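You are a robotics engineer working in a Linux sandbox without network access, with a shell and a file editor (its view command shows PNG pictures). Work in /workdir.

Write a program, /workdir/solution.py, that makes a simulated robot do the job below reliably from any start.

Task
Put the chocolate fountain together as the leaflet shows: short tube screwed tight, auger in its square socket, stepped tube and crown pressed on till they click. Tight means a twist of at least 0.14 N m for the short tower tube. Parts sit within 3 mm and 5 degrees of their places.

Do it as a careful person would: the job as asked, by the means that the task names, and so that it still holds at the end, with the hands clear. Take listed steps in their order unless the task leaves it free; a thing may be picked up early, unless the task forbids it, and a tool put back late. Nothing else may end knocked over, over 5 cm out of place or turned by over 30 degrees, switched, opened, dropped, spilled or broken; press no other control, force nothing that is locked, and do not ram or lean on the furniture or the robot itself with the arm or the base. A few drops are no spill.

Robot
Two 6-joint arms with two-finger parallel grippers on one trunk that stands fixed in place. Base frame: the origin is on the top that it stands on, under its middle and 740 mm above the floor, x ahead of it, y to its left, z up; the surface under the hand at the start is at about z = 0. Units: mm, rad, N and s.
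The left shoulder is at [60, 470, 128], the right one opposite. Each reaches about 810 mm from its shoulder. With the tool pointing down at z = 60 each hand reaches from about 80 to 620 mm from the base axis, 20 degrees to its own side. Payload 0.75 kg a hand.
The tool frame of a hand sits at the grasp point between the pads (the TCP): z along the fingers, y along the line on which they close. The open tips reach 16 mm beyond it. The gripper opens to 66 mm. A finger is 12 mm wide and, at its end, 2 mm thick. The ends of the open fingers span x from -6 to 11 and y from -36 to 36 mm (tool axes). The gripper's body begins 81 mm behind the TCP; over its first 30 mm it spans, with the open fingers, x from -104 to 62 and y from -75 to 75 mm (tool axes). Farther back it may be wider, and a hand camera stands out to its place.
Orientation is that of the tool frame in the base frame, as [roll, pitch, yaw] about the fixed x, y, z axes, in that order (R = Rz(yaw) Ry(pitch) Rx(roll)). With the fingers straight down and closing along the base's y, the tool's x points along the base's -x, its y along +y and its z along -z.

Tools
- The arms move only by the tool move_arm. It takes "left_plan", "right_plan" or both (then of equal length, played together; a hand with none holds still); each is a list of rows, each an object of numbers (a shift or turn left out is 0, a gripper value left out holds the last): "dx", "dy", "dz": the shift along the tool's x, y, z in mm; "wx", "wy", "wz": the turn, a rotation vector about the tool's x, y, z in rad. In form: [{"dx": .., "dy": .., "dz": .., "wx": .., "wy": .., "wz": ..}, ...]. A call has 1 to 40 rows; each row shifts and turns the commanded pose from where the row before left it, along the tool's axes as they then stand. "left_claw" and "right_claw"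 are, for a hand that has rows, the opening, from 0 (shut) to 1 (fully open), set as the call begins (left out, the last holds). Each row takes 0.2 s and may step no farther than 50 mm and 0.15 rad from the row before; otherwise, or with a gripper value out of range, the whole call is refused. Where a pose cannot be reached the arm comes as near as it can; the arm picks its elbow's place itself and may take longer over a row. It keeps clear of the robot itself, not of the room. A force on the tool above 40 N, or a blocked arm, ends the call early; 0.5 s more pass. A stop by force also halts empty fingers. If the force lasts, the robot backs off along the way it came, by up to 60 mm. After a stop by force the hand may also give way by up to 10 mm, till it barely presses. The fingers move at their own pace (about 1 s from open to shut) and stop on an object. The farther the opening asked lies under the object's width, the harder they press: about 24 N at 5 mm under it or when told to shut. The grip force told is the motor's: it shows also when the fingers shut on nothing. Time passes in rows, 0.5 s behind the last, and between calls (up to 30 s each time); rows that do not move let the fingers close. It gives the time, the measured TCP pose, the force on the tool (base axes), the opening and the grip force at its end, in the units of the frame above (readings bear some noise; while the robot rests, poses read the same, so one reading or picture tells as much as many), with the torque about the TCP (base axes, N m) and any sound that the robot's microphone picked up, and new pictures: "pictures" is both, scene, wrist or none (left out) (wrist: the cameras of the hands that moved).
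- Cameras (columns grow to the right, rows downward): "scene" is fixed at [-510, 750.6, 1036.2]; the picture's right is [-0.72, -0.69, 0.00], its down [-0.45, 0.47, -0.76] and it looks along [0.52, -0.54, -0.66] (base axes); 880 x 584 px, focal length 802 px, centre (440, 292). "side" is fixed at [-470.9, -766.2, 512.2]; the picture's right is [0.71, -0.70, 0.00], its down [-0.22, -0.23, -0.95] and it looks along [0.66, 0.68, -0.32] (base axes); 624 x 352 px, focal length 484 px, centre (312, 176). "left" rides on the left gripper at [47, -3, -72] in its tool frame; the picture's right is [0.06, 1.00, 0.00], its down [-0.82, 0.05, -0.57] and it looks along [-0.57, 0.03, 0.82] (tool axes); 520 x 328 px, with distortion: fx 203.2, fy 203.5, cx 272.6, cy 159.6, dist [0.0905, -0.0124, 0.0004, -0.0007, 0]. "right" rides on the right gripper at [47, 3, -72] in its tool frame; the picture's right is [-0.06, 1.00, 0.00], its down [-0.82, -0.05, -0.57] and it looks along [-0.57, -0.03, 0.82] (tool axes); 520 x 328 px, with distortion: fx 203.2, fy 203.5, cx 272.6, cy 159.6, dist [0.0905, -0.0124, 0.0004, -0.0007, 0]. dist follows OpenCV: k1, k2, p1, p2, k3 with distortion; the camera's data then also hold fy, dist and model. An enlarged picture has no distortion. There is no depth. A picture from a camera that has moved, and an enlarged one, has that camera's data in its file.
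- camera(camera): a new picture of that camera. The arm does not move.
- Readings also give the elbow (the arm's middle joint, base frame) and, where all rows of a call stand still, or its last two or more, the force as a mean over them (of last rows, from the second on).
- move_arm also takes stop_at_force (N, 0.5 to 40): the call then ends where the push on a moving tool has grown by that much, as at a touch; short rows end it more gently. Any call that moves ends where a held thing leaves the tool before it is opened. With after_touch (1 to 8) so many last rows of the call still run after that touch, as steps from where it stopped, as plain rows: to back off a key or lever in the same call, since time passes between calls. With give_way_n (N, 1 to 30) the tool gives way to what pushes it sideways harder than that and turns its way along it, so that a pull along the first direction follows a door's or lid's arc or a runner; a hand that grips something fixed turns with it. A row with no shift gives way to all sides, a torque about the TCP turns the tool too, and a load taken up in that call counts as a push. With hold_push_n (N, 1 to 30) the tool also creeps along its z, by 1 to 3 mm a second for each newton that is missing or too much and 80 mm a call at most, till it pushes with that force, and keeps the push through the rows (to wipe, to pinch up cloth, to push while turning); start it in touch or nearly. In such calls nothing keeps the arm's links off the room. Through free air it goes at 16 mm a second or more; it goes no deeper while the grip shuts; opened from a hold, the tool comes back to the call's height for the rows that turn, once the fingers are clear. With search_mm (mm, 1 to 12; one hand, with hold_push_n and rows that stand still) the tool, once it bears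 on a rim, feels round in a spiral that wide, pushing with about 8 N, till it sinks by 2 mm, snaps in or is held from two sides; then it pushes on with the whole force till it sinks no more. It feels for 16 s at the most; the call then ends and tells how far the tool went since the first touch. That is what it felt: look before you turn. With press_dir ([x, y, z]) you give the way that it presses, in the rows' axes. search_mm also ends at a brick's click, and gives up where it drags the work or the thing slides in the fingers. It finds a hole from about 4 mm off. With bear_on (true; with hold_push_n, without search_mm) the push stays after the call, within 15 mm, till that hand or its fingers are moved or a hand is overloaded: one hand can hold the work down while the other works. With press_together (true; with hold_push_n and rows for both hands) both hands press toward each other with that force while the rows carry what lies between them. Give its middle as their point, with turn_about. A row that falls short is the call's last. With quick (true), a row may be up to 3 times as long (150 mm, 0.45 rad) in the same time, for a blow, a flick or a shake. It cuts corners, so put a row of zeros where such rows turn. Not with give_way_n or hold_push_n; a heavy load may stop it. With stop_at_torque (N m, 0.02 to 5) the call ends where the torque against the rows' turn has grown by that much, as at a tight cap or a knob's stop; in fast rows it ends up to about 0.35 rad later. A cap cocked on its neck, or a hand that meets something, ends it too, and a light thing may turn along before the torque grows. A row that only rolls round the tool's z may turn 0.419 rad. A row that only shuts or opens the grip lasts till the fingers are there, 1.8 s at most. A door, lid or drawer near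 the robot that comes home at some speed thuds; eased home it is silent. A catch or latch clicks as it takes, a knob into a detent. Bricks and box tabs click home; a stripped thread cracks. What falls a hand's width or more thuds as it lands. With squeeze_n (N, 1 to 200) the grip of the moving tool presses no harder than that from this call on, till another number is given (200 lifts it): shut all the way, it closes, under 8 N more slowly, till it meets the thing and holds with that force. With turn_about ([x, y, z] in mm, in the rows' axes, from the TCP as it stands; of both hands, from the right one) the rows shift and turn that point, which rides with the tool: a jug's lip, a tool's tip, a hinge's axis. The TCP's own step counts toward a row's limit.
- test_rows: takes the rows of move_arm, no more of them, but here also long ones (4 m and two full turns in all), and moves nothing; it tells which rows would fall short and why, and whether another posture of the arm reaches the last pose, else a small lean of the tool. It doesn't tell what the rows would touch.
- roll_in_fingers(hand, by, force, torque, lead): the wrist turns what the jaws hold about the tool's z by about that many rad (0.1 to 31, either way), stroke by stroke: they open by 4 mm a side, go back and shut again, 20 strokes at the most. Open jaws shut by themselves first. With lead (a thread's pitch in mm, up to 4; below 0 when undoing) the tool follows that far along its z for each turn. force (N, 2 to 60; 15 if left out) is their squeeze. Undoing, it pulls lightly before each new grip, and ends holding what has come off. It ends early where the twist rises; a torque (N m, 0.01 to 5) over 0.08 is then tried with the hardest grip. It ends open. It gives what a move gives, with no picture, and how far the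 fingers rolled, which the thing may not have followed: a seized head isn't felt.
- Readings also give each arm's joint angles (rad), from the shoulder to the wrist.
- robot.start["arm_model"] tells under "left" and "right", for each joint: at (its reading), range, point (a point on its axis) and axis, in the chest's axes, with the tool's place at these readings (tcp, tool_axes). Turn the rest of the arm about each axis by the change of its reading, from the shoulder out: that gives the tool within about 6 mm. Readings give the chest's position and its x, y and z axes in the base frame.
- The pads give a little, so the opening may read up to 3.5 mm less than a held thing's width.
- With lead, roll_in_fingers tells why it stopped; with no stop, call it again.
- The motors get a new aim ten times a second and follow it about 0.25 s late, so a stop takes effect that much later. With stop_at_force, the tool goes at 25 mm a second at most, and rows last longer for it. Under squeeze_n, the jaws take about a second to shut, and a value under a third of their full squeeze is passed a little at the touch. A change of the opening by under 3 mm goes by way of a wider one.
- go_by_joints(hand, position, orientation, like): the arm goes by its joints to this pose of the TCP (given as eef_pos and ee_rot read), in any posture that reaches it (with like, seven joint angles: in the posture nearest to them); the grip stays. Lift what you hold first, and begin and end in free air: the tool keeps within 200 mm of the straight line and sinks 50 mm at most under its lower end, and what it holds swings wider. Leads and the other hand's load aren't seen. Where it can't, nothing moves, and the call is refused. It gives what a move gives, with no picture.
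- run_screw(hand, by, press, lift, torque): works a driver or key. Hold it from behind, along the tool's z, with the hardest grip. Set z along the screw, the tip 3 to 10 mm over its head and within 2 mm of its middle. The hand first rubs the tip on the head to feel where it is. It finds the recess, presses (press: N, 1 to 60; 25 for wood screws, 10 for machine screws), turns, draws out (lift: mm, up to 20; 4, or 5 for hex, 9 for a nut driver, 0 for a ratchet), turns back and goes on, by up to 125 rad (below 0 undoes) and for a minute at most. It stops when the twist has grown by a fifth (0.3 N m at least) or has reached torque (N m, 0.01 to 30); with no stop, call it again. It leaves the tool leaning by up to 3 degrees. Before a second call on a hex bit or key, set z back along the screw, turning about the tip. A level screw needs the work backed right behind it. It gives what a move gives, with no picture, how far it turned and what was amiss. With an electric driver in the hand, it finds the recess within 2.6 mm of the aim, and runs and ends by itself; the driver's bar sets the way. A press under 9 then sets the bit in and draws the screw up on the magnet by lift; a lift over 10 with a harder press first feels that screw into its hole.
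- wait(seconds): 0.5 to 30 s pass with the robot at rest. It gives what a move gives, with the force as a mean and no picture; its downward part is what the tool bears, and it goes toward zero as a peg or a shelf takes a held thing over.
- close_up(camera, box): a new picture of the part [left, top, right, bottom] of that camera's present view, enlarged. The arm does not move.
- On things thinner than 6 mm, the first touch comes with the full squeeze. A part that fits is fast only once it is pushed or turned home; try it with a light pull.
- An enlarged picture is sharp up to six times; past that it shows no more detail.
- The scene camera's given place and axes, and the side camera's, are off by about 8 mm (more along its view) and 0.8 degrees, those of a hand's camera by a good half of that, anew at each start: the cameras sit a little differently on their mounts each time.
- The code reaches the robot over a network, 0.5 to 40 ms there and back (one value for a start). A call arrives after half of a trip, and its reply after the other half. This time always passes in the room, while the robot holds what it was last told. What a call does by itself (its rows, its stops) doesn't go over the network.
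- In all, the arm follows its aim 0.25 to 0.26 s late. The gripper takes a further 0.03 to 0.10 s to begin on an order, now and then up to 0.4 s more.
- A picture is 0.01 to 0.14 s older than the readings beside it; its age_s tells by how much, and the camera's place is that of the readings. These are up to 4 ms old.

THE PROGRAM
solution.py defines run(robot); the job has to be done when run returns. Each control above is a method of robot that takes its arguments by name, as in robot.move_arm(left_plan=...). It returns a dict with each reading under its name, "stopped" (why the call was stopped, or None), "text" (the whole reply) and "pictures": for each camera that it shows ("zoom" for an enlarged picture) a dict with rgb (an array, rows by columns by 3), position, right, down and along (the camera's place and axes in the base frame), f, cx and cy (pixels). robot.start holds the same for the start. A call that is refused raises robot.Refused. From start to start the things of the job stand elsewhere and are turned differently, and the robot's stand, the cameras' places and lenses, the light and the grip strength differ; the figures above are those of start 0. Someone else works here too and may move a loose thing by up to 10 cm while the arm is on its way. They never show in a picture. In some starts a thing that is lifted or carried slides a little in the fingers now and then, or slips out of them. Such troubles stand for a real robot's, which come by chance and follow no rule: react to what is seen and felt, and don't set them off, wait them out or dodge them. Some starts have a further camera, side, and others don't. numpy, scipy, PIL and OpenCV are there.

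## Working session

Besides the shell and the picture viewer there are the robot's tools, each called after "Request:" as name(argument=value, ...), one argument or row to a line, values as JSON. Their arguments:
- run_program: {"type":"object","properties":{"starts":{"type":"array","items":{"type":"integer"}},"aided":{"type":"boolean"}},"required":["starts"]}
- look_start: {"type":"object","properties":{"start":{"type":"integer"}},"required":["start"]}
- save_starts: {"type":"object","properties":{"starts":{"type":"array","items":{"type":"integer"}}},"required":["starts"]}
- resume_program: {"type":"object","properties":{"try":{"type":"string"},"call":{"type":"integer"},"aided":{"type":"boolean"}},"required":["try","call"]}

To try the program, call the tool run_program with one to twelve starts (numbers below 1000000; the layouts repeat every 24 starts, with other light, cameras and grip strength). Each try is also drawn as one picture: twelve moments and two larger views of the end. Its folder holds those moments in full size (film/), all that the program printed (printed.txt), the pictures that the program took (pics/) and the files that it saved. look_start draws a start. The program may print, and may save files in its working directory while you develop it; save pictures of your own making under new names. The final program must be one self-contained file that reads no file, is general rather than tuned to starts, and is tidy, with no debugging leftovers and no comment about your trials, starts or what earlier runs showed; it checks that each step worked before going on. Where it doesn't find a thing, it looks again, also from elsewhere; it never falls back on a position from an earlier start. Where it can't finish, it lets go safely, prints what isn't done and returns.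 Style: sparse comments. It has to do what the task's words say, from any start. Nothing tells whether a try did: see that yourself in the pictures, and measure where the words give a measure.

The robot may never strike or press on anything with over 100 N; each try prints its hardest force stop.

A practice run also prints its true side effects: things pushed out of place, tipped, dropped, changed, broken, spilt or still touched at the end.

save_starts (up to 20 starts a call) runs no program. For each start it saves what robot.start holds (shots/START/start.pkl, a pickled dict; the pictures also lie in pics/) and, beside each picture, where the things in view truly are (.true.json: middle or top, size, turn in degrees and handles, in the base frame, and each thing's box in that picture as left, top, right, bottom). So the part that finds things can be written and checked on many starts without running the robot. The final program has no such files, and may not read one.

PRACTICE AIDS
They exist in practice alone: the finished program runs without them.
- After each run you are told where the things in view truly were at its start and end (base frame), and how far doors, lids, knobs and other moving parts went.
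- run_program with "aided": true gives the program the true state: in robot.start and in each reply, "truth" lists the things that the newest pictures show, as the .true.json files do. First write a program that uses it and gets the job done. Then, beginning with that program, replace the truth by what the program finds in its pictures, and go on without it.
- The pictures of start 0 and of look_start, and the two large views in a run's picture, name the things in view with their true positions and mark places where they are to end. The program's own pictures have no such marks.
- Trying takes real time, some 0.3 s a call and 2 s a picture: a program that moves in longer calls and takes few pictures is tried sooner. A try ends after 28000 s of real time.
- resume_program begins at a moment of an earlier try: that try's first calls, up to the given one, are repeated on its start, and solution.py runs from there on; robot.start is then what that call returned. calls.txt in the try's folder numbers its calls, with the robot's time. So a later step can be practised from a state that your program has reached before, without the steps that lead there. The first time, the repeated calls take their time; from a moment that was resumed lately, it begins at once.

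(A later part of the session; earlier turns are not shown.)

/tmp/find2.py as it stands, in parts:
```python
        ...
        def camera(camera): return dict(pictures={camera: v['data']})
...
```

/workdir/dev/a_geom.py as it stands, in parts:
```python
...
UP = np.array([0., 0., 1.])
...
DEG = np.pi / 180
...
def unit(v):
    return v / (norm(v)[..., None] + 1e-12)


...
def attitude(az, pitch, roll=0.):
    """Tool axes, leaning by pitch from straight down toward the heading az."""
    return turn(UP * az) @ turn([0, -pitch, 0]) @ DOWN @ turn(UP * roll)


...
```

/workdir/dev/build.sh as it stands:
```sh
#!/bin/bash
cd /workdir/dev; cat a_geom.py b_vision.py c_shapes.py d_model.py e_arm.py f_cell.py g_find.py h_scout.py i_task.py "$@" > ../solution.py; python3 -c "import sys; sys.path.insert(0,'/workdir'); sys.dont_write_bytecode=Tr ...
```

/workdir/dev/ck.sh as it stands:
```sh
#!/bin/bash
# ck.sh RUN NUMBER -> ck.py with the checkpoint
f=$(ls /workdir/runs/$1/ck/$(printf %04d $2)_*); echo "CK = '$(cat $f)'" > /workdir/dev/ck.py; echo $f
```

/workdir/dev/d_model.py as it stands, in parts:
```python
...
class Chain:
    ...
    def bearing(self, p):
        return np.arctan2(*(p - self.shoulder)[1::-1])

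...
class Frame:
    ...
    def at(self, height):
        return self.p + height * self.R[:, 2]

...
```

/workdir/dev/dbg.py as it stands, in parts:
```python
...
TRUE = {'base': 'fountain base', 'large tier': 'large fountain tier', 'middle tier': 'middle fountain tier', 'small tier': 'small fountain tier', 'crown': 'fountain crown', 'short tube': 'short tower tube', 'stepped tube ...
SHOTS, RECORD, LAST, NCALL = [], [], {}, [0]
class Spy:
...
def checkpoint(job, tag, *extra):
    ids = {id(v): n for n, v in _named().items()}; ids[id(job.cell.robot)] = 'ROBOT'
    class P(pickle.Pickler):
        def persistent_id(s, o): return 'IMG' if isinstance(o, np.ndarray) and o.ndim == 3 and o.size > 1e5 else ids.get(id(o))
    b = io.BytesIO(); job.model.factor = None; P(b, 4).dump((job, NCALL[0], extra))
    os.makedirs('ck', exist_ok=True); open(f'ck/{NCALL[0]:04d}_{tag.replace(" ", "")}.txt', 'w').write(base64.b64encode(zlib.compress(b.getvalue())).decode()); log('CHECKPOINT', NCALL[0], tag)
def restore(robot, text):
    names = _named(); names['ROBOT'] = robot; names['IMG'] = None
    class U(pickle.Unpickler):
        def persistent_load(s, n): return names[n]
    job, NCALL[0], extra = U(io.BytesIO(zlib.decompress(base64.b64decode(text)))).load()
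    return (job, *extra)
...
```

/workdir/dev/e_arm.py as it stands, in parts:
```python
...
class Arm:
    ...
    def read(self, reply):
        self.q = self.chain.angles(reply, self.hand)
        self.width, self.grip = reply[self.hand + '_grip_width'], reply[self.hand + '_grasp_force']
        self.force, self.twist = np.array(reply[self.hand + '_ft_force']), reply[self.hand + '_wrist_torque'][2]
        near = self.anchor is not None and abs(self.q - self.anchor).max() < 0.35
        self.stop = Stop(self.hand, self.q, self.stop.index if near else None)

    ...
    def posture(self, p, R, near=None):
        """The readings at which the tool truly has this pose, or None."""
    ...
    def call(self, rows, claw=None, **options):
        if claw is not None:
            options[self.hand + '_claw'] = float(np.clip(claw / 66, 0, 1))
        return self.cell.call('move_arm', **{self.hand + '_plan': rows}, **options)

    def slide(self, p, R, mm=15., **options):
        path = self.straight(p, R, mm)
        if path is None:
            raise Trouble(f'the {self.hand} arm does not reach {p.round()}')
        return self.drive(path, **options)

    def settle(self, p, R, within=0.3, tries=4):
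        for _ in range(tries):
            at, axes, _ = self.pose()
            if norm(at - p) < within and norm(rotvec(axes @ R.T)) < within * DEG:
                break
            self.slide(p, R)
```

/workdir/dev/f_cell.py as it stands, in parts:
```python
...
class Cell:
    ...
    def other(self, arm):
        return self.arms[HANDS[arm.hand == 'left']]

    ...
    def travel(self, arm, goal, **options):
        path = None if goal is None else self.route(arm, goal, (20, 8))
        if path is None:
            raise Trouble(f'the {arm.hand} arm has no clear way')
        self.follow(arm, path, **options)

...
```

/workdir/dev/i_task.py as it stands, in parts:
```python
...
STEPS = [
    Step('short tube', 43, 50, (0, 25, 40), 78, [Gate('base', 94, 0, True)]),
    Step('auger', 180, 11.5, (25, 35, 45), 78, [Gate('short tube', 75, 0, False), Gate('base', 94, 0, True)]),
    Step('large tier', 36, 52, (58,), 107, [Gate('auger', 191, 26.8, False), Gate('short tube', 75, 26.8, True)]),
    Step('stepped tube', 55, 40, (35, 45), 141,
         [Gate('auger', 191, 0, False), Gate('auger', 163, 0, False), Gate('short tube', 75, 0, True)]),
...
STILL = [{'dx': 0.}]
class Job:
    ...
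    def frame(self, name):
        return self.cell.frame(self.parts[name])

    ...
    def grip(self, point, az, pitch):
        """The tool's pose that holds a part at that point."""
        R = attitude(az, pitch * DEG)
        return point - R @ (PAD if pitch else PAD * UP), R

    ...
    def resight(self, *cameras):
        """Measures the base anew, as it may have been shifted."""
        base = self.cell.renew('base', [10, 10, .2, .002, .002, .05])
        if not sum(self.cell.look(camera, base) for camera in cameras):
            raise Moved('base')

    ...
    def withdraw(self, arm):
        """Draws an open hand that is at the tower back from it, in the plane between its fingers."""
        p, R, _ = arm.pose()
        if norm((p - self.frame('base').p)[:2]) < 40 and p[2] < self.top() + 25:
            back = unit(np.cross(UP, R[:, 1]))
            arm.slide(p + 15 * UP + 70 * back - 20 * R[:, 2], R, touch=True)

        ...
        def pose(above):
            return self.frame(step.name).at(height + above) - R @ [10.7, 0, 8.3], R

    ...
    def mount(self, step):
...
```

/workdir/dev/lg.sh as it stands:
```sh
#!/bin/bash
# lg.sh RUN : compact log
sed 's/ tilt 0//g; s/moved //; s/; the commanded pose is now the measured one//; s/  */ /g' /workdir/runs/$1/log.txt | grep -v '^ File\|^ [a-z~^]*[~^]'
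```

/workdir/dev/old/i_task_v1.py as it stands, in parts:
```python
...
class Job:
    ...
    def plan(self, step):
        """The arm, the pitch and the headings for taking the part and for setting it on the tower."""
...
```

View /workdir/runs/022_start8/film.png

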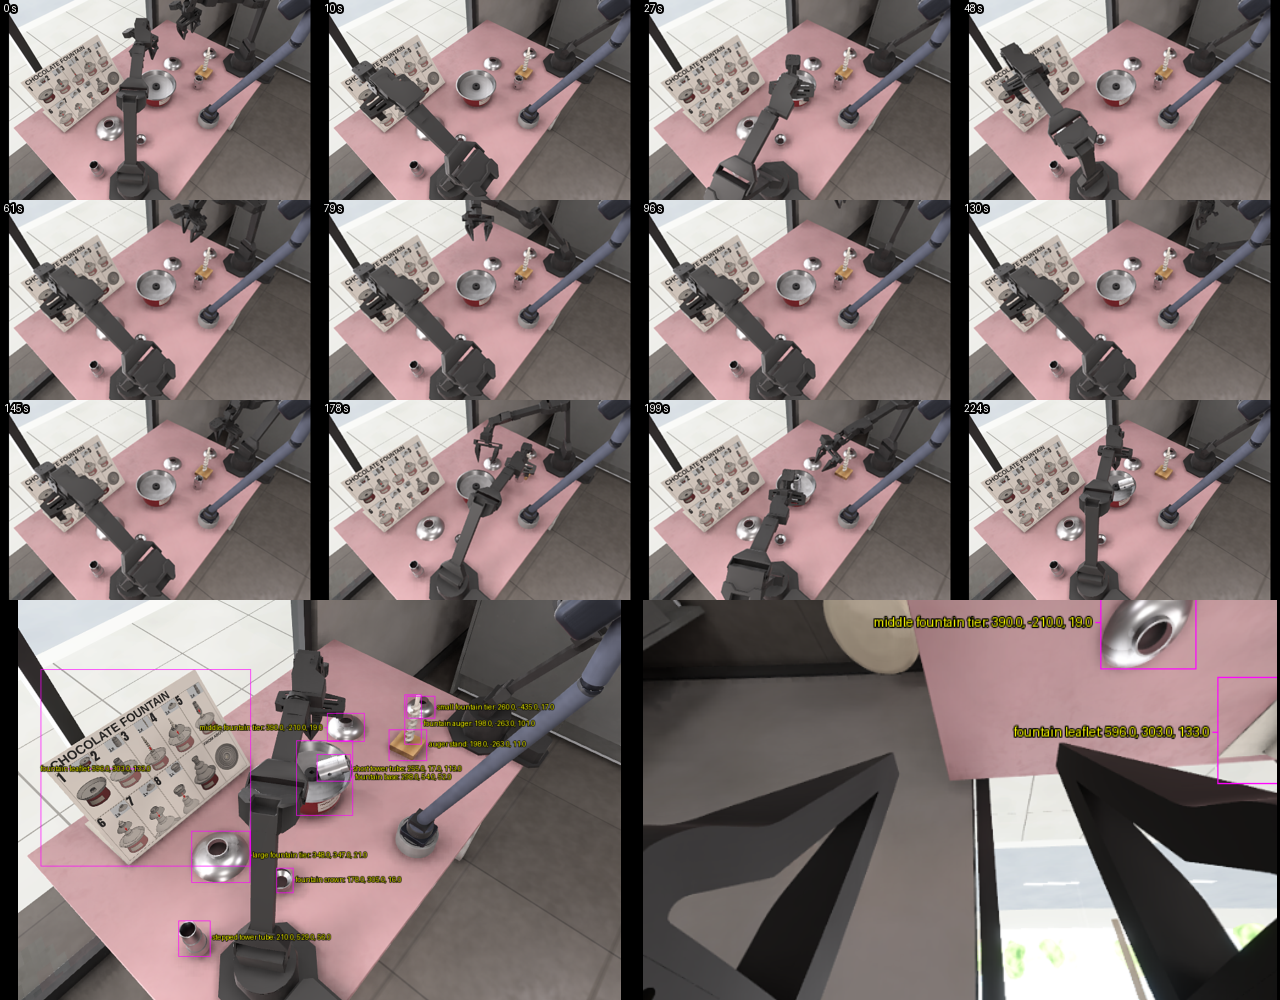

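```bash
cd /workdir/dev; ./lg.sh 022_start11 | sed -n '/===== auger/,$p' | grep -E "=====|gate|SEAT|MEASURE|PRESS|HEARD|TROUBLE|REJ" | cut -c1-200; for r in 6 7 10 5 3; do echo; echo START $r; ./lg.sh 022_start$r | sed -n '/===== stepped/,$p' | grep -E "=====|SEAT|MEASURE (crown|step)|PRESS|HEARD|TROUBLE|REJ" | sed -E 's/ base: .*//; s/ turn -?[0-9.]+//g; s/\.0//g; s/stepped tube/st/g' | cut -c1-130 | awk '/PRESS/{if(!p){printf "%s ... ", $0}; p=1; last=$0; next} {if(p){print last}; p=0; print}' ; done
```

```text
===== auger right 35 [64.06 63.38]
gate Gate(part='short tube', high=75, low=0, tight=False) 0 [-1.28 0.59 3.85] -> [-0.78 0.27 -8.65]
gate Gate(part='base', high=94, low=0, tight=True) 0 [ 0.11 -0.55 2.18] -> [-0.84 -0.65 -5.65]
SEAT 2 [-0.53 -1.1 -0.32] 0 auger: [300.0, -1.0, 174.0] turn -93.0
MEASURE auger [3.38 0.64 0.06] [ 0.11 2.12 -0. ] 0 auger: [303.0, 0.0, 174.0] turn -93.0 tilt 2 base: [300.0, 0.0, 52.0] turn -91.0
TROUBLE Askew('the auger does not sit right') auger: [303.0, 0.0, 174.0] turn -93.0 tilt 2 base: [300.0, 0.0, 52.0] turn -91.0
MEASURE auger [ 3.45 1.21 -0.52] [ 0.07 2.33 -0. ] 0 auger: [303.0, 0.0, 174.0] turn -93.0 tilt 2 base: [300.0, 0.0, 52.0] turn -91.0
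MEASURE auger [ 3.4 1.79 -0.76] [ 0.04 2.37 -0. ] 0 auger: [303.0, 0.0, 174.0] turn -93.0 tilt 2 base: [300.0, 0.0, 52.0] turn -91.0

START 6
===== st left 35 [-94.7 -62.72]
SEAT 2 [-0.42 0.73 14] 0 st: [299, 0, 198] tilt 1
SEAT 4 [-0.47 -0.18 0.94] 0 st: [300, 0, 198] tilt 1
 HEARD 'snap'
SEAT 7 [-0.23 0.43 -0.15] 1 st: [300, 0, 197]
MEASURE st [ 0.26 -0.1 0.34] [-07 0.2 0. ] 1 st: [300, 0, 197]
===== middle tier right 40 [-13.21 32.89]
SEAT 2 [0.1 0.15 1.92] 1 middle tier: [300, 0, 176] tilt 1
===== small tier right 25 [-88.19 62.97]
SEAT 2 [-0.57 -1.18 0.38] 1 small tier: [300, -1, 214] tilt 1
===== crown left 25 [161.1 -62.65]
MEASURE crown [09 0.46 1.56] [-08 0.11 0. ] 1 crown: [300, 0, 258]
PRESS 2 1 crown: [300, 0, 258] st: [300, 0, 197] ... PRESS -4 1 crown: [300, 0, 258] st: [300, 0, 197]
 HEARD 'snap, pop'
PRESS -7 1 crown: [300, 0, 257] st: [300, 0, 197] ... PRESS -19 1 crown: [301, -1, 257] tilt 1 st: [301, -1, 197] tilt 1
MEASURE crown [0.53 0.17 1.35] [-09 0.17 0. ] 1 crown: [300, 0, 258]
PRESS 2 1 crown: [300, 0, 258] st: [300, 0, 198] ... PRESS -19 1 crown: [301, 0, 257] st: [301, 0, 197]
 HEARD 'pop, snap'
MEASURE crown [0.22 0.65 1.34] [-0.12 0.2 0. ] 1 crown: [300, 0, 258]
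PRESS 2 1 crown: [300, 0, 258] st: [300, 0, 197] ... PRESS -4 1 crown: [300, 0, 258] tilt 1 st: [300, 0, 197]
 HEARD 'snap'
PRESS -7 2 crown: [300, 0, 257] st: [300, 0, 197] ... PRESS -7 2 crown: [300, 0, 257] st: [300, 0, 197]
 HEARD 'pop'
MEASURE crown [0.66 0.56 1.17] [-07 0.18 0. ] 1 crown: [300, 0, 258]
PRESS 2 1 crown: [300, 0, 258] st: [300, 0, 198] ... PRESS -19 1 crown: [301, -1, 257] st: [301, 0, 197]
MEASURE crown [0.58 01 1.27] [-0.12 0.22 0. ] 1 crown: [300, 0, 258]
PRESS 2 1 crown: [300, 0, 258] st: [300, 0, 198] ... PRESS -19 1 crown: [301, -1, 257] st: [301, 0, 197]
TROUBLE Trouble('the crown does not click') crown: [301, 0, 257]
MEASURE crown [ 0.83 0.36 -0.14] [-07 0.21 0. ] 1 crown: [301, 0, 257]
PRESS 2 1 crown: [301, 0, 257] st: [301, 0, 197] ... PRESS -19 1 crown: [301, 0, 257] st: [301, 0, 197]
MEASURE crown [0.16 0.13 1.19] [-0.11 0.18 0. ] 1 crown: [300, 0, 258]
PRESS 2 1 crown: [300, 0, 258] st: [300, 0, 198] ... PRESS -19 1 crown: [301, -1, 257] st: [300, -1, 197]
MEASURE crown [0.47 0.12 1.23] [ 07 0.22 -0. ] 1 crown: [300, 0, 258]
PRESS 2 1 crown: [300, 0, 258] st: [300, 0, 198] ... PRESS -19 1 crown: [301, 0, 257] st: [301, 0, 197]
 HEARD 'pop'
MEASURE crown [05 0.67 1.29] [-08 0.17 0. ] 0 crown: [300, 0, 258]
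PRESS 2 0 crown: [300, 0, 258] st: [300, 0, 197] ... PRESS -4 0 crown: [300, 0, 258] st: [300, 0, 197]
 HEARD 'snap, snap'
PRESS -7 2 crown: [300, 0, 257] st: [300, 0, 197] ... PRESS -7 2 crown: [300, 0, 257] st: [300, 0, 197]
 HEARD 'pop'
MEASURE crown [ 0.54 -01 1.28] [-0.11 0.2 0. ] 1 crown: [300, 0, 258]
PRESS 2 1 crown: [300, 0, 258] st: [300, 0, 198] ... PRESS -19 1 crown: [300, 0, 257] st: [300, 0, 197]
TROUBLE Trouble('the crown does not click') crown: [300, 0, 257]
MEASURE crown [ 0.42 0.4 -0.23] [-03 0.21 0. ] 1 crown: [300, 0, 257]
PRESS 2 1 crown: [300, 0, 257] st: [300, 0, 197] ... PRESS -19 1 crown: [301, 0, 257] st: [301, 0, 197]
 HEARD 'snap'
MEASURE crown [0.15 0.17 0.31] [-0.1 0.2 0. ] 2 crown: [300, 0, 257]
PRESS 2 2 crown: [300, 0, 257] st: [300, 0, 197] ... PRESS 2 2 crown: [300, 0, 257] st: [300, 0, 197]
 look 770 right crown d=242 q=09 n=542 [ 0.24 0.84 -0.38] 0.2deg REJECTED | true [300, 0, 257] off [ 2.3 2.5 -2.4]
MEASURE crown [ 0.45 0.53 -2.3 ] [ 0.17 0.24 -0. ] 2 crown: [300, 0, 257]
TROUBLE Askew('the crown does not sit right') crown: [300, 0, 257]
MEASURE crown [ 05 -0.74 -0.7 ] [-0.17 0.28 0. ] 2 crown: [300, 0, 257]
 look 778 right base d=412 q=0.25 n=114 [ 1.12 -0.9 -0.37] 0.1deg REJECTED | true [300, 0, 52] off [ 0.2 0.9 -0.7]
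 look 780 right crown d=244 q=09 n=554 [0.43 0.26 0.12] 0deg REJECTED | true [300, 0, 257] off [ 1.2 0.7 -0.2]
MEASURE crown [ 08 -0.27 0.41] [-0.15 0.19 0. ] 2 crown: [300, 0, 257]

START 7
===== st right 35 [77.64 62.76]
SEAT 2 [-0.33 0.15 0.73] 0 st: [300, 0, 198]
SEAT 4 [-09 0.42 0.61] 0 st: [300, 0, 198] tilt 1
 HEARD 'snap'
SEAT 7 [ 08 -01 -0.8 ] 1 st: [300, 0, 197]
MEASURE st [-01 0.15 0.37] [ 0.1 -0.11 0. ] 1 st: [300, 0, 197]
===== middle tier right 40 [-26.93 32.77]
SEAT 2 [ 0.18 -0.24 -0.1 ] 1 middle tier: [300, 0, 175] tilt 1
===== small tier right 25 [-86.63 62.72]
SEAT 2 [-0.41 0.39 0.32] 1 small tier: [300, 0, 214]
===== crown left 25 [ 42.52 -636]
MEASURE crown [-07 -02 1.67] [ 03 02 -0. ] 1 crown: [300, 0, 259]
PRESS 2 1 crown: [300, 0, 259] st: [300, 0, 197] ... PRESS -1 1 crown: [300, 0, 259] st: [300, 0, 197]
 HEARD 'snap'
PRESS -4 2 crown: [300, 0, 257] st: [300, 0, 197] ... PRESS -4 2 crown: [300, 0, 257] st: [300, 0, 197]
 HEARD 'pop'
MEASURE crown [ 0.41 -0.16 1.23] [ 06 05 -0. ] 1 crown: [300, 0, 258]
PRESS 2 1 crown: [300, 0, 258] st: [300, 0, 198] ... PRESS -19 1 crown: [301, 0, 257] st: [301, 0, 197]
MEASURE crown [ 0.57 -0.43 1.42] [ 05 -01 0. ] 1 crown: [300, 0, 258]
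PRESS 2 1 crown: [300, 0, 258] st: [300, 0, 198] ... PRESS -19 1 crown: [301, 0, 257] tilt 1 st: [301, 0, 197] tilt 1
MEASURE crown [-06 -0.47 1.43] [ 09 -0. 0. ] 1 crown: [300, 0, 258]
PRESS 2 1 crown: [300, 0, 258] st: [300, 0, 198] ... PRESS -19 1 crown: [301, 0, 257] st: [300, 0, 197]
MEASURE crown [ 0.3 -0.32 1.33] [ 02 02 -0. ] 1 crown: [300, 0, 258]
PRESS 2 1 crown: [300, 0, 258] st: [300, 0, 198] ... PRESS -19 1 crown: [301, 0, 257] tilt 1 st: [301, 0, 197] tilt 1
TROUBLE Trouble('the crown does not click') crown: [300, 0, 257]
MEASURE crown [ 0.46 0.15 -0.23] [ 0.15 02 -0. ] 1 crown: [300, 0, 257]
PRESS 2 1 crown: [300, 0, 257] st: [300, 0, 197] ... PRESS -19 1 crown: [301, 0, 257] st: [301, 0, 197]
 HEARD 'pop'
MEASURE crown [ 0.94 -0.31 2.38] [ 0.1 05 -0. ] 0 crown: [301, 0, 260]
PRESS 2 0 crown: [301, 0, 260] st: [300, 0, 198] ... PRESS -1 0 crown: [301, 0, 260] st: [300, 0, 198]
 HEARD 'snap'
PRESS -4 1 crown: [300, 0, 258] st: [300, 0, 197] ... PRESS -4 1 crown: [300, 0, 258] st: [300, 0, 197]
 HEARD 'snap, pop'
PRESS -7 1 crown: [300, 0, 257] st: [300, 0, 197] ... PRESS -19 1 crown: [302, -1, 257] tilt 1 st: [301, 0, 197] tilt 1
MEASURE crown [0.68 08 1.26] [ 08 04 -0. ] 1 crown: [300, 0, 258]
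PRESS 2 1 crown: [300, 0, 258] st: [300, 0, 198] ... PRESS -19 1 crown: [301, 0, 257] st: [301, 0, 197]
MEASURE crown [ 0.68 -03 1.28] [ 07 06 -0. ] 1 crown: [300, 0, 258]
PRESS 2 1 crown: [300, 0, 258] st: [300, 0, 198] ... PRESS -19 1 crown: [302, 0, 257] tilt 1 st: [301, 0, 197] tilt 1
MEASURE crown [0.21 0.38 1.28] [ 05 -03 0. ] 1 crown: [300, 0, 258]
PRESS 2 1 crown: [300, 0, 258] st: [300, 0, 198] ... PRESS -4 1 crown: [300, 1, 258] st: [300, 0, 198]
 HEARD 'snap'
PRESS -7 2 crown: [300, 0, 257] st: [300, 0, 197] ... PRESS -7 2 crown: [300, 0, 257] st: [300, 0, 197]
MEASURE crown [ 0.37 0.43 -0.16] [ 0.15 04 -0. ] 2 crown: [300, 0, 257]

START 10
===== st right 35 [103.28 62.47]
 HEARD 'snap'
SEAT 2 [-0.16 1.32 1.38] 1 st: [300, 0, 197]
MEASURE st [0.12 0.5 0.84] [ 08 06 -0. ] 1 st: [300, 0, 197]
===== middle tier right 40 [-14.18 32.5 ]
SEAT 2 [-0.45 0.75 0.47] 1 middle tier: [300, 1, 174]
===== small tier right 25 [-74.47 62.49]
 look 454 right st d=204 q=0.29 n=52 [-07 0.16 -01] 0.1deg REJECTED | true [300, 0, 197] off [ 3.7 -2.2 0.8]
SEAT 2 [0.17 04 0.47] 1 small tier: [300, 0, 214] tilt 1
===== crown left 25 [ 84.88 -62.71]
MEASURE crown [0.23 0.84 1.63] [ 06 -06 0. ] 1 crown: [300, 0, 258]
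PRESS 2 1 crown: [300, 0, 258] st: [300, 0, 197] ... PRESS -4 1 crown: [300, 0, 258] st: [300, 0, 197]
 HEARD 'snap'
PRESS -7 2 crown: [300, 0, 258] st: [300, 0, 197] ... PRESS -7 2 crown: [300, 0, 258] st: [300, 0, 197]
MEASURE crown [0.27 0.81 0.17] [ 07 -05 0. ] 2 crown: [300, 0, 257]

START 5
===== st right 35 [61.96 633]
SEAT 2 [-04 1.14 1.75] 0 st: [300, 1, 198]
SEAT 4 [0.44 1.29 1.82] 0 st: [300, 1, 198]
 HEARD 'snap'
SEAT 7 [01 0.62 1.6 ] 1 st: [301, 2, 198] tilt 2
MEASURE st [0.36 0.48 0.71] [-06 08 0. ] 1 st: [300, 0, 197]
===== middle tier right 40 [-287 331]
SEAT 2 [0.49 0.43 0.16] 1 middle tier: [301, 1, 174]
===== small tier right 25 [-88.38 635]
SEAT 2 [-0.3 -0.25 0.11] 1 small tier: [300, 0, 214]
===== crown left 25 [-169.47 -62.78]
MEASURE crown [0.48 0.37 1.58] [-06 05 0. ] 1 crown: [300, 0, 258]
PRESS 2 1 crown: [300, 0, 258] st: [300, 0, 197] ... PRESS -1 1 crown: [300, 0, 258] st: [300, 0, 197]
 HEARD 'snap, pop'
PRESS -4 1 crown: [300, 0, 257] st: [300, 0, 197] ... PRESS -19 1 crown: [302, -1, 257] tilt 1 st: [301, -1, 197] tilt 1
 HEARD 'pop, snap'
MEASURE crown [0.35 0.28 1.6 ] [-06 05 0. ] 1 crown: [300, 0, 258]
PRESS 2 1 crown: [300, 0, 258] st: [300, 0, 197] ... PRESS -4 1 crown: [300, 0, 258] st: [300, 0, 197]
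 HEARD 'snap'
PRESS -7 2 crown: [300, 0, 257] st: [300, 0, 197] ... PRESS -7 2 crown: [300, 0, 257] st: [300, 0, 197]
MEASURE crown [ 0.4 0.73 -09] [-03 09 0. ] 2 crown: [300, 0, 257]

START 3
===== st left 35 [-105.1 -60.45]
 HEARD 'snap'
SEAT 2 [ 09 -06 -0.3 ] 1 st: [300, 50, 197]
MEASURE st [-03 -0.14 0.45] [ 04 -0.16 0. ] 1 st: [300, 50, 197]
===== middle tier right 40 [-255 50.38]
SEAT 2 [ 0.51 -02 2.18] 1 middle tier: [300, 51, 177] tilt 1
SEAT 4 [-02 -0.45 -0.61] 1 middle tier: [299, 50, 174]
===== small tier left 25 [-75.76 -60.51]
SEAT 2 [ 0.28 -0.53 0.52] 1 small tier: [300, 49, 214]
===== crown left 25 [-165.77 -75.46]
MEASURE crown [-01 0.6 1.37] [-01 -0.14 0. ] 1 crown: [300, 50, 258]
PRESS 2 1 crown: [300, 50, 258] st: [300, 50, 197] ... PRESS -4 1 crown: [300, 50, 258] st: [300, 50, 197]
 HEARD 'snap'
PRESS -7 2 crown: [300, 50, 257] st: [300, 50, 197] ... PRESS -7 2 crown: [300, 50, 257] st: [300, 50, 197]
MEASURE crown [ 06 0.44 -0.1 ] [ 0. -0.12 0. ] 2 crown: [300, 50, 257]
```

```bash
cd /workdir/dev; ./lg.sh 022_start7 | sed -n '/===== crown/,$p' | sed -n '/MEASURE/,$p' | sed -E 's/ base: .*//; s/ turn -?[0-9.]+//g; s/stepped tube/st/g' | cut -c1-150 | head -52;  ./lg.sh 022_start6 | sed -n '/===== crown/,$p' | grep -B3 -A3 "HEARD" | sed -E 's/ base: .*//; s/ turn -?[0-9.]+//g; s/stepped tube/st/g' | cut -c1-130 | head -64
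```

```text
MEASURE crown [-0.07 -0.02 1.67] [ 0.03 0.02 -0. ] 1 crown: [300.0, 0.0, 259.0]
 m434 t=675 left 3 -> [295.7 -1.5 296.3] err [-1.4 -0.3 0.5] rot 0.6 F [ 0.3 -0.4 4.4] w 36.0 
 m435 t=676 left 1 -> [296.6 -0.9 295.8] err [-0.5 0.2 -0. ] rot 0.3 F [-0.8 5.7 -1.1] w 36.0 
 m436 t=678 left 3 -> [296.7 -2.4 289.4] err [-0.4 -1.3 -0.4] rot 0.3 F [ 0.3 -1.3 4.9] w 36.0 
PRESS 2 1 crown: [300.0, 0.0, 259.0] st: [300.0, 0.0, 197.0]
 m437 t=678 left 1 -> [297.1 -1.5 288.3] err [ 0. -0.3 1.5] rot 0.1 F [ 0.1 -4. 2.7] w 36.0 
PRESS -1 1 crown: [300.0, 0.0, 259.0] st: [300.0, 0.0, 197.0]
 > 438 move_arm {} heard: snap w 36.0 65.9
 HEARD 'snap'
 m438 t=680 left 2 -> [297.3 -1.7 285.4] err [ 0.2 -0.6 1.6] rot 0.2 F [ 0.8 -0.4 5.8] w 36.0 
PRESS -4 2 crown: [300.0, 0.0, 257.0] st: [300.0, 0.0, 197.0]
 > 439 move_arm {} heard: pop w 36.0 65.9
 HEARD 'pop'
 m439 t=681 left 3 -> [298.7 -1.8 324.2] err [ 1.6 -0.6 -3.6] rot 0.6 F [ 0.7 -0.3 -6. ] w 36.0 
 > 440 move_arm {'left_claw': 1.0} w 66.1 65.9
 m440 t=684 left 12 -> [300.3 -3. 327.8] err [ 0.2 -0.9 -1.1] rot 0.4 F [ -9.6 13.9 -10.6] w 66.1 
 m441 t=686 left 4 -> [300. -3.4 275.8] err [ 0.1 -1.2 -2.4] rot 0.3 F [ 7. -15.4 7.6] w 66.1 
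 m442 t=686 left 1 -> [300.7 -2.8 276.6] err [ 0.8 -0.6 -1.6] rot 0.3 F [ 5.9 -11.5 5.4] w 66.1 
 m443 t=688 left 1 -> [300.7 -2. 278.7] err [0.8 0.2 0.6] rot 0.2 F [ 7.8 -14.1 7.1] w 66.1 
 m444 t=688 left 1 -> [300.2 -1.6 278.4] err [0.3 0.6 0.2] rot 0.1 F [-2.3 6.1 -3.7] w 66.1 
 > 445 move_arm {'left_claw': 0.0} w 51.3 65.9
 m446 t=691 left 1 -> [299.8 -1.4 278. ] err [-0.1 0.9 -3.2] rot 0.2 F [-8.3 13.4 -4. ] w 51.3 
 m447 t=692 left 1 -> [300. -1.1 280.5] err [ 0.1 1.1 -2.7] rot 0.3 F [ -6.5 13.2 -11.8] w 51.3 
 m448 t=693 left 1 -> [300.3 -1.3 282.5] err [ 0.4 0.9 -2.6] rot 0.3 F [ -5.7 14.9 -12.5] w 51.3 
 m449 t=694 left 1 -> [300.6 -2.2 279.4] err [ 0.7 0.1 -1.8] rot 0.2 F [ 6.8 -12.8 3.5] w 51.3 
 > 450 move_arm {'left_claw': 1.0} w 66.1 65.9
 m451 t=698 left 6 -> [265.7 68.6 314.8] err [0.8 1.3 1.1] rot 0.4 F [ 3.8 -7. 3.1] w 66.1 
 > 452 move_arm {'left_claw': 0.5454545454545454} w 36.0 65.9
 m452 t=701 left 13 -> [296.8 1.1 329.9] err [-0.3 2.2 2.2] rot 0.2 F [ 1. -0.7 5.4] w 36.0 
 look 453 right base d=406 q=0.72 n=153 [-0.32 -0.25 -0.35] 0.0deg chi 0 | true [300.0, 0.0, 52.0] off [ 0.4 -3.9 0.2]
 look 454 left crown d=111 q=0.67 n=307 [0.3 0.4 0.9] 0.1deg chi 0 | true [300.0, 0.0, 258.0] off [ 1.3 -4.1 1.5]
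 look 455 right crown d=240 q=0.59 n=551 [ 0.2 -1.17 0.38] 0.1deg chi 1 | true [300.0, 0.0, 258.0] off [ 1.1 -4. 0.4]
MEASURE crown [ 0.41 -0.16 1.23] [ 0.06 0.05 -0. ] 1 crown: [300.0, 0.0, 258.0]
 m456 t=707 left 3 -> [296.5 -2.9 296.1] err [-1.2 -1.2 0.8] rot 0.6 F [-1. -1.5 5. ] w 36.0 
 m457 t=708 left 1 -> [297.5 -2.4 295.3] err [-0.2 -0.7 -0. ] rot 0.4 F [-2. 6.2 -1.1] w 36.0 
 m458 t=709 left 3 -> [297.5 -1.2 289.7] err [-0.2 0.5 0.4] rot 0.3 F [-1.2 -1.3 4.5] w 36.0 
PRESS 2 1 crown: [300.0, 0.0, 258.0] st: [300.0, 0.0, 198.0]
 m459 t=710 left 2 -> [297.6 -2. 286.6] err [-0.1 -0.3 0.3] rot 0.2 F [ 1. -1.4 4.3] w 36.0 
PRESS -1 1 crown: [300.0, 0.0, 258.0] st: [300.0, 0.0, 198.0]
 m460 t=711 left 2 -> [298.1 -1.5 285.7] err [0.5 0.1 2.4] rot 0.5 F [-0.4 -1.3 5.9] w 36.2 
PRESS -4 1 crown: [300.0, 0.0, 258.0] st: [300.0, 0.0, 198.0]
 m461 t=712 left 2 -> [298.3 -1.7 285.2] err [ 0.6 -0. 4.9] rot 0.8 F [-0.3 -0.9 6.6] w 36.2 
PRESS -7 1 crown: [300.0, 0.0, 257.0] st: [300.0, 0.0, 197.0]
 m462 t=714 left 3 -> [298.4 -1.7 285. ] err [ 0.7 -0.1 7.7] rot 1.0 F [-2.2 0.3 7.4] w 36.2 
PRESS -10 1 crown: [301.0, 0.0, 257.0] st: [300.0, 0.0, 197.0]
 m463 t=715 left 4 -> [298.5 -1.5 285. ] err [ 0.8 0.1 10.6] rot 1.2 F [-0.8 1.8 9.1] w 36.2 
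PRESS -13 1 crown: [301.0, 0.0, 257.0] st: [300.0, 0.0, 197.0]
 m464 t=717 left 5 -> [298.9 -2.2 285.1] err [ 1.2 -0.5 13.8] rot 1.9 F [-1.9 -1.5 10.7] w 36.2 
PRESS -16 1 crown: [301.0, -1.0, 257.0] tilt 1 st: [301.0, 0.0, 197.0] tilt 1
 m465 t=719 left 6 -> [298.8 -1.6 284.8] err [ 1.1 0.1 16.5] rot 2.1 F [-1.3 2.4 9.3] w 36.2 
PRESS -19 1 crown: [301.0, 0.0, 257.0] st: [301.0, 0.0, 197.0]
 m466 t=720 left 3 -> [298.6 -0.8 324. ] err [ 0.9 1. -3.3] rot 0.5 F [-0.4 -0.1 -6.7] w 36.0 
 m497 t=758 left 2 -> [297.5 3.8 285.2] err [-0.8 -0.9 1.9] rot 0.7 F [ 0. -2.3 5.7] w 36.0 
PRESS -4 1 crown: [300.0, 0.0, 258.0] st: [300.0, 0.0, 197.0]
 > 498 move_arm {} heard: snap, pop w 36.3 65.7
 HEARD 'snap, pop'
 m498 t=760 left 2 -> [297.6 4. 284.3] err [-0.6 -0.7 4. ] rot 0.9 F [-1.3 0.6 4.6] w 36.3 
PRESS -7 1 crown: [300.0, 0.0, 257.0] st: [300.0, 0.0, 197.0]
 m499 t=761 left 3 -> [297.9 3.4 284.5] err [-0.3 -1.3 7.2] rot 1.0 F [-1.2 0.5 8.3] w 36.0 
--
 m536 t=816 left 1 -> [301.1 3.3 278.5] err [-0.9 -0.1 -2. ] rot 0.7 F [-7.6 13.2 -5.3] w 52.7 
 m537 t=817 left 1 -> [301.5 3.3 280.2] err [-0.5 -0. -2.4] rot 0.6 F [-1.5 3. -8.9] w 52.7 
 > 538 move_arm {} heard: pop, snap w 52.7 65.7
 HEARD 'pop, snap'
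 m538 t=818 left 1 -> [302.2 3.8 285.9] err [0.2 0.4 1.3] rot 0.2 F [-1.6 4.2 -7.2] w 52.7 
 m539 t=819 left 1 -> [302. 3.6 280. ] err [-0. 0.2 -0.6] rot 0.1 F [ 8. -15.8 6.6] w 52.7 
 > 540 move_arm {'left_claw': 1.0} w 66.0 65.7
--
 m552 t=838 left 2 -> [298.4 3.6 285.4] err [-0.1 -1. 2.3] rot 0.3 F [ 0. -1.8 6.6] w 36.0 
PRESS -4 1 crown: [300.0, 0.0, 258.0] tilt 1 st: [300.0, 0.0, 197.0]
 > 553 move_arm {} heard: snap w 36.0 65.7
 HEARD 'snap'
 m553 t=840 left 2 -> [298.3 3.6 284.5] err [-0.2 -1. 4.4] rot 0.6 F [-0.2 -4.6 7.1] w 36.0 
PRESS -7 2 crown: [300.0, 0.0, 257.0] st: [300.0, 0.0, 197.0]
 > 554 move_arm {} heard: pop w 36.0 65.7
 HEARD 'pop'
 m554 t=841 left 3 -> [298.2 6. 324.1] err [-0.5 1.3 -3. ] rot 0.3 F [ 0. 0. -7.3] w 36.0 
 > 555 move_arm {'left_claw': 1.0} w 66.0 65.7
 m555 t=844 left 13 -> [301.2 2.9 328.7] err [-0.4 -0.8 0.7] rot 0.2 F [ -9.5 15.4 -12.2] w 66.0 
--
 > 688 move_arm {'left_claw': 0.0} w 52.7 65.7
 m689 t=1038 left 1 -> [301.9 3.4 279.7] err [ 0.2 0.2 -0.7] rot 0.2 F [-7.4 13.4 -3.9] w 52.7 
 > 690 move_arm {} heard: pop w 52.7 65.7
 HEARD 'pop'
 m690 t=1039 left 1 -> [301.4 3.2 285. ] err [-0.3 0. 2.6] rot 0.2 F [-6.7 11.3 -8.9] w 52.7 
 m691 t=1040 left 1 -> [302.1 2.9 285.2] err [ 0.5 -0.2 4.9] rot 0.3 F [ 5. -9.1 7.3] w 52.7 
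 > 692 move_arm {'left_claw': 1.0} w 66.0 65.7
--
 m704 t=1062 left 2 -> [298.3 4.5 285.3] err [-0.2 -0.5 2.2] rot 0.3 F [ 1.4 -2.5 5.9] w 36.0 
PRESS -4 0 crown: [300.0, 0.0, 258.0] st: [300.0, 0.0, 197.0]
 > 705 move_arm {} heard: snap, snap w 36.0 65.7
 HEARD 'snap, snap'
 m705 t=1063 left 2 -> [298.3 4.2 284.4] err [-0.1 -0.7 4.4] rot 0.6 F [ 0.1 -3.6 6.2] w 36.0 
PRESS -7 2 crown: [300.0, 0.0, 257.0] st: [300.0, 0.0, 197.0]
 > 706 move_arm {} heard: pop w 36.0 65.7
 HEARD 'pop'
 m706 t=1065 left 3 -> [299.1 5.6 324.2] err [ 0.6 0.6 -2.9] rot 0.3 F [ 0.1 0.3 -7.3] w 36.0 
 > 707 move_arm {'left_claw': 1.0} w 66.0 65.7
 m707 t=1068 left 13 -> [302.5 3.3 329.4] err [ 1. -0.8 1.7] rot 0.5 F [ -9.7 15.4 -13.6] w 66.0 
--
 m756 t=1139 left 1 -> [301.1 4.1 280.2] err [-0.5 0.6 -2.7] rot 0.7 F [-6.2 12.2 -9.8] w 52.7 
 m757 t=1140 left 1 -> [301.1 4. 280.2] err [-0.5 0.5 1.3] rot 0.6 F [ 0.3 0. -1.7] w 52.7 
 > 758 move_arm {'left_claw': 1.0} heard: snap w 66.0 65.7
 HEARD 'snap'
 m759 t=1144 left 6 -> [265.4 74.9 318.5] err [-0.5 2.7 5.6] rot 0.2 F [ 5.1 -10.9 7.8] w 66.0 
 > 760 move_arm {'left_claw': 0.5454545454545454} w 36.0 65.7
 m760 t=1147 left 13 -> [295.2 3.4 327.7] err [-3.8 -1.2 2.2] rot 0.5 F [ 0.6 -1.2 4.7] w 36.0 
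```

```bash
cd /workdir/dev; ls ../runs/022_start7/ck; cat x12.py | head -30; cat > x13.py <<'E'


def flats(job, arm, height, reach):
    base = job.frame('base'); R = attitude(arm.chain.bearing(base.p) + 0.5 * np.sign(arm.chain.shoulder[1]), 70 * DEG)
    return base.at(height) - R @ [8 + .319 * reach, 0, 16.3 - .948 * reach], R
def heard(r): return str(r.get('heard') or '')
def hold(job, arm, depth=14):
    cell = job.cell
    p, R = flats(job, arm, 225, 10); back = unit(np.cross(UP, R[:, 1]))
    cell.travel(arm, arm.posture(p + 70 * back + 10 * UP, R), claw=60)
    arm.settle(p + 50 * back, R, 1.5, 3); arm.slide(p, R)
    return heard(arm.slide(*flats(job, arm, 215 - depth, 10), 3, touch=True))
def unhold(job, arm):
    p, R = flats(job, arm, 227, 10); back = unit(np.cross(UP, R[:, 1]))
    h = heard(arm.slide(p, R, touch=True)); arm.slide(p + 80 * back + 10 * UP, R, touch=True); return h
def zs(job, arm):
    job.cell.robot.camera(camera='scene'); t = LAST['truth']
    return [t[TRUE[n]]['centre'][2] if TRUE[n] in t else None for n in ('stepped tube', 'crown')]
def reset(job, arm, other):
    cell = job.cell; step = STEPS[6]; ev = ['hold:' + hold(job, other)]
    _, pitch, _, az = job.plan
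    p, R = job.grip(job.frame('base').at(241 + 26), az, pitch)
    cell.travel(arm, arm.posture(p + 50 * UP, R), claw=66); arm.settle(p, R, 1, 4); arm.call(STILL * 5, claw=0)
    for pull in range(4, 40, 3):
        h = heard(arm.slide(p + pull * UP, R, touch=True))
        if h: ev.append(f'pull{pull}:{h}')
        if arm.pose()[0][2] > p[2] + 8: break
    ev.append('down:' + heard(arm.slide(p + 6 * UP, R, touch=True)) + heard(arm.call(STILL * 5, claw=66)))
    job.withdraw(arm); ev.append('unhold:' + unhold(job, other))
    return ev
def trial(job, arm, other, opening, reach, held):
    cell = job.cell; ev = []
    if held: ev.append('hold:' + hold(job, other))
    cell.travel(arm, arm.posture(*flats(job, arm, 273 + 40, reach)), claw=opening)
    job.resight(other.hand) if not held else None
    arm.settle(*flats(job, arm, 273 + 9, reach), 1, 4)
    for above in range(3, -20, -3):
        h = heard(arm.slide(*flats(job, arm, 273 + above, reach), 3, touch=True))
        if h: ev.append(f'{above}:{h}')
        if h and cell.snaps >= 2 or 'pop' in h: break
    for i in range(2): ev.append('wait:' + heard(arm.call(STILL * 3)))
    for up in range(above + 3, 8, 3):
        h = heard(arm.slide(*flats(job, arm, 273 + up, reach), 3, touch=True))
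        if h: ev.append(f'up{up}:{h}')
    ev.append('away:' + heard(arm.slide(*flats(job, arm, 273 + 40, reach), touch=True)))
    if held: ev.append('unhold:' + unhold(job, other))
    return ev
def latch(self, step):
    arm = self.plan.arm; other = self.cell.other(arm); arm.call(STILL); checkpoint(self, 'press')
    for i in range(16):
        v = [(36, 8, 0), (36, 24, 0), (44, 14, 0), (36, 24, 1)][i % 4]
        s0, z0 = self.cell.snaps, zs(self, arm); ev = trial(self, arm, other, *v)
        print(v, s0, z0, [e for e in ev if e[-1] != ':'], self.cell.snaps, zs(self, arm), end=' ')
        print('reset', [e for e in reset(self, arm, other) if e[-1] != ':'])
    raise SystemExit
def run(robot):
    job, = restore(Spy(robot), CK)
    for a in job.cell.arms.values(): a.read(robot.start)
    Job.latch = latch
    try: job.mount(STEPS[6])
    except SystemExit: pass
E

```

```text
0091_beforeshorttube.txt
0173_beforeauger.txt
0220_beforelargetier.txt
0261_beforesteppedtube.txt
0311_beforemiddletier.txt
0354_beforesmalltier.txt
0395_beforecrown.txt


def run(robot):
    job, = restore(Spy(robot), CK); cell = job.cell; cell.snaps = 1; step = STEPS[-1]
    for a in cell.arms.values(): a.read(robot.start)
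    try:
        arm = cell.arms['left']
        job.press(arm, 'crown', 2)
        for trial in range(4):
            log('######## regrip', trial, cell.snaps)
            az = arm.chain.bearing(job.frame('crown').p)
            cell.look('right', job.renew('crown', [2, 2, 2, .02, .02, .01]))
            p, R = job.grip(step, job.frame('crown').at(26), az, 25)
            cell.travel(arm, arm.posture(p + 40 * UP, R), claw=66); arm.settle(p, R, 1, 4); arm.call(STILL * 5, claw=0)
            for k in range(12):
                arm.slide(p + UP * (3 + 2 * k), R, touch=True)
                if arm.pose()[0][2] > p[2] + 3: break
            cell.robot.camera(camera='scene'); log('PULLED', cell.snaps, truth('crown', 'stepped tube', 'base'))
            for push in (2, 4, 7, 10)[:4 if trial % 2 else 1]:
                arm.slide(p - push * UP, R, 3, touch=True)
                if cell.snaps == 2: break
            arm.call(STILL * 5, claw=66); job.withdraw(arm); cell.robot.camera(camera='scene'); log('RELEASED', cell.snaps, truth('crown', 'stepped tube', 'base'))
            if cell.snaps < 2: job.press(arm, 'crown', 2)
    except Exception as e: log(traceback.format_exc()); print(repr(e))
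    finally: save_record(job.cell)
```

```bash
cd /workdir/dev; ./ck.sh 022_start7 395; ./build.sh dbg.py ck.py x13.py
```

```text
/workdir/runs/022_start7/ck/0395_beforecrown.txt
```

Request:
resume_program(
  try="022_start7",
  call=395,
  aided=true,
)

```text
start 7: the program crashed; ended at 802 s after 112 calls; force stops 0; side effects: none; picture: runs/023_start7/film.png
truly, at the start (base frame, mm): fountain auger middle [224.0, -252.0, 101.0], turned -123.0 degrees; large fountain tier middle [341.0, 395.0, 21.0], turned -105.0 degrees; middle fountain tier middle [453.0, -205.0, 19.0], turned 79.0 degrees; small fountain tier middle [421.0, -431.0, 17.0], turned 130.0 degrees; short tower tube middle [10.0, -113.0, 38.0], turned -60.0 degrees; stepped tower tube middle [483.0, -8.0, 56.0], turned -132.0 degrees; fountain crown middle [263.0, 246.0, 16.0], turned -91.0 degrees; auger stand middle [224.0, -252.0, 11.0], turned -123.0 degrees; fountain base middle [300.0, 0.0, 52.0], turned -90.0 degrees; fountain leaflet middle [595.0, 298.0, 133.0], turned -93.0 degrees
truly, at the end (base frame, mm): fountain auger middle [300.0, 0.0, 174.0], turned -96.0 degrees; large fountain tier middle [300.0, 0.0, 128.0], turned 149.0 degrees; middle fountain tier middle [300.0, 0.0, 174.0], turned 138.0 degrees; small fountain tier middle [300.0, 0.0, 214.0], turned -81.0 degrees; short tower tube middle [300.0, 0.0, 116.0], turned 110.0 degrees; stepped tower tube middle [300.0, 0.0, 197.0], turned -146.0 degrees; fountain crown middle [300.0, 0.0, 259.0], turned 163.0 degrees; auger stand middle [223.0, -253.0, 11.0], turned -123.0 degrees
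(36, 8, 0) 1 [197.0, 259.0] ['-6:snap', 'up-3:pop'] 1 [197.0, 257.0] reset ['hold:snap', 'pull10:pop']
crown Moved('base')
crown Moved('base')
crown Moved('base')
crown Moved('base')
crown Moved('base')
crown Moved('base')
Traceback (most recent call last):
  File "solution.py", line 1762, in run
    try: job.mount(STEPS[6])
         ~~~~~~~~~^^^^^^^^^^
  File "solution.py", line 1549, in mount
    raise Trouble(f'the {step.name} is not in its place')
<run_path>.Trouble: the crown is not in its place
```

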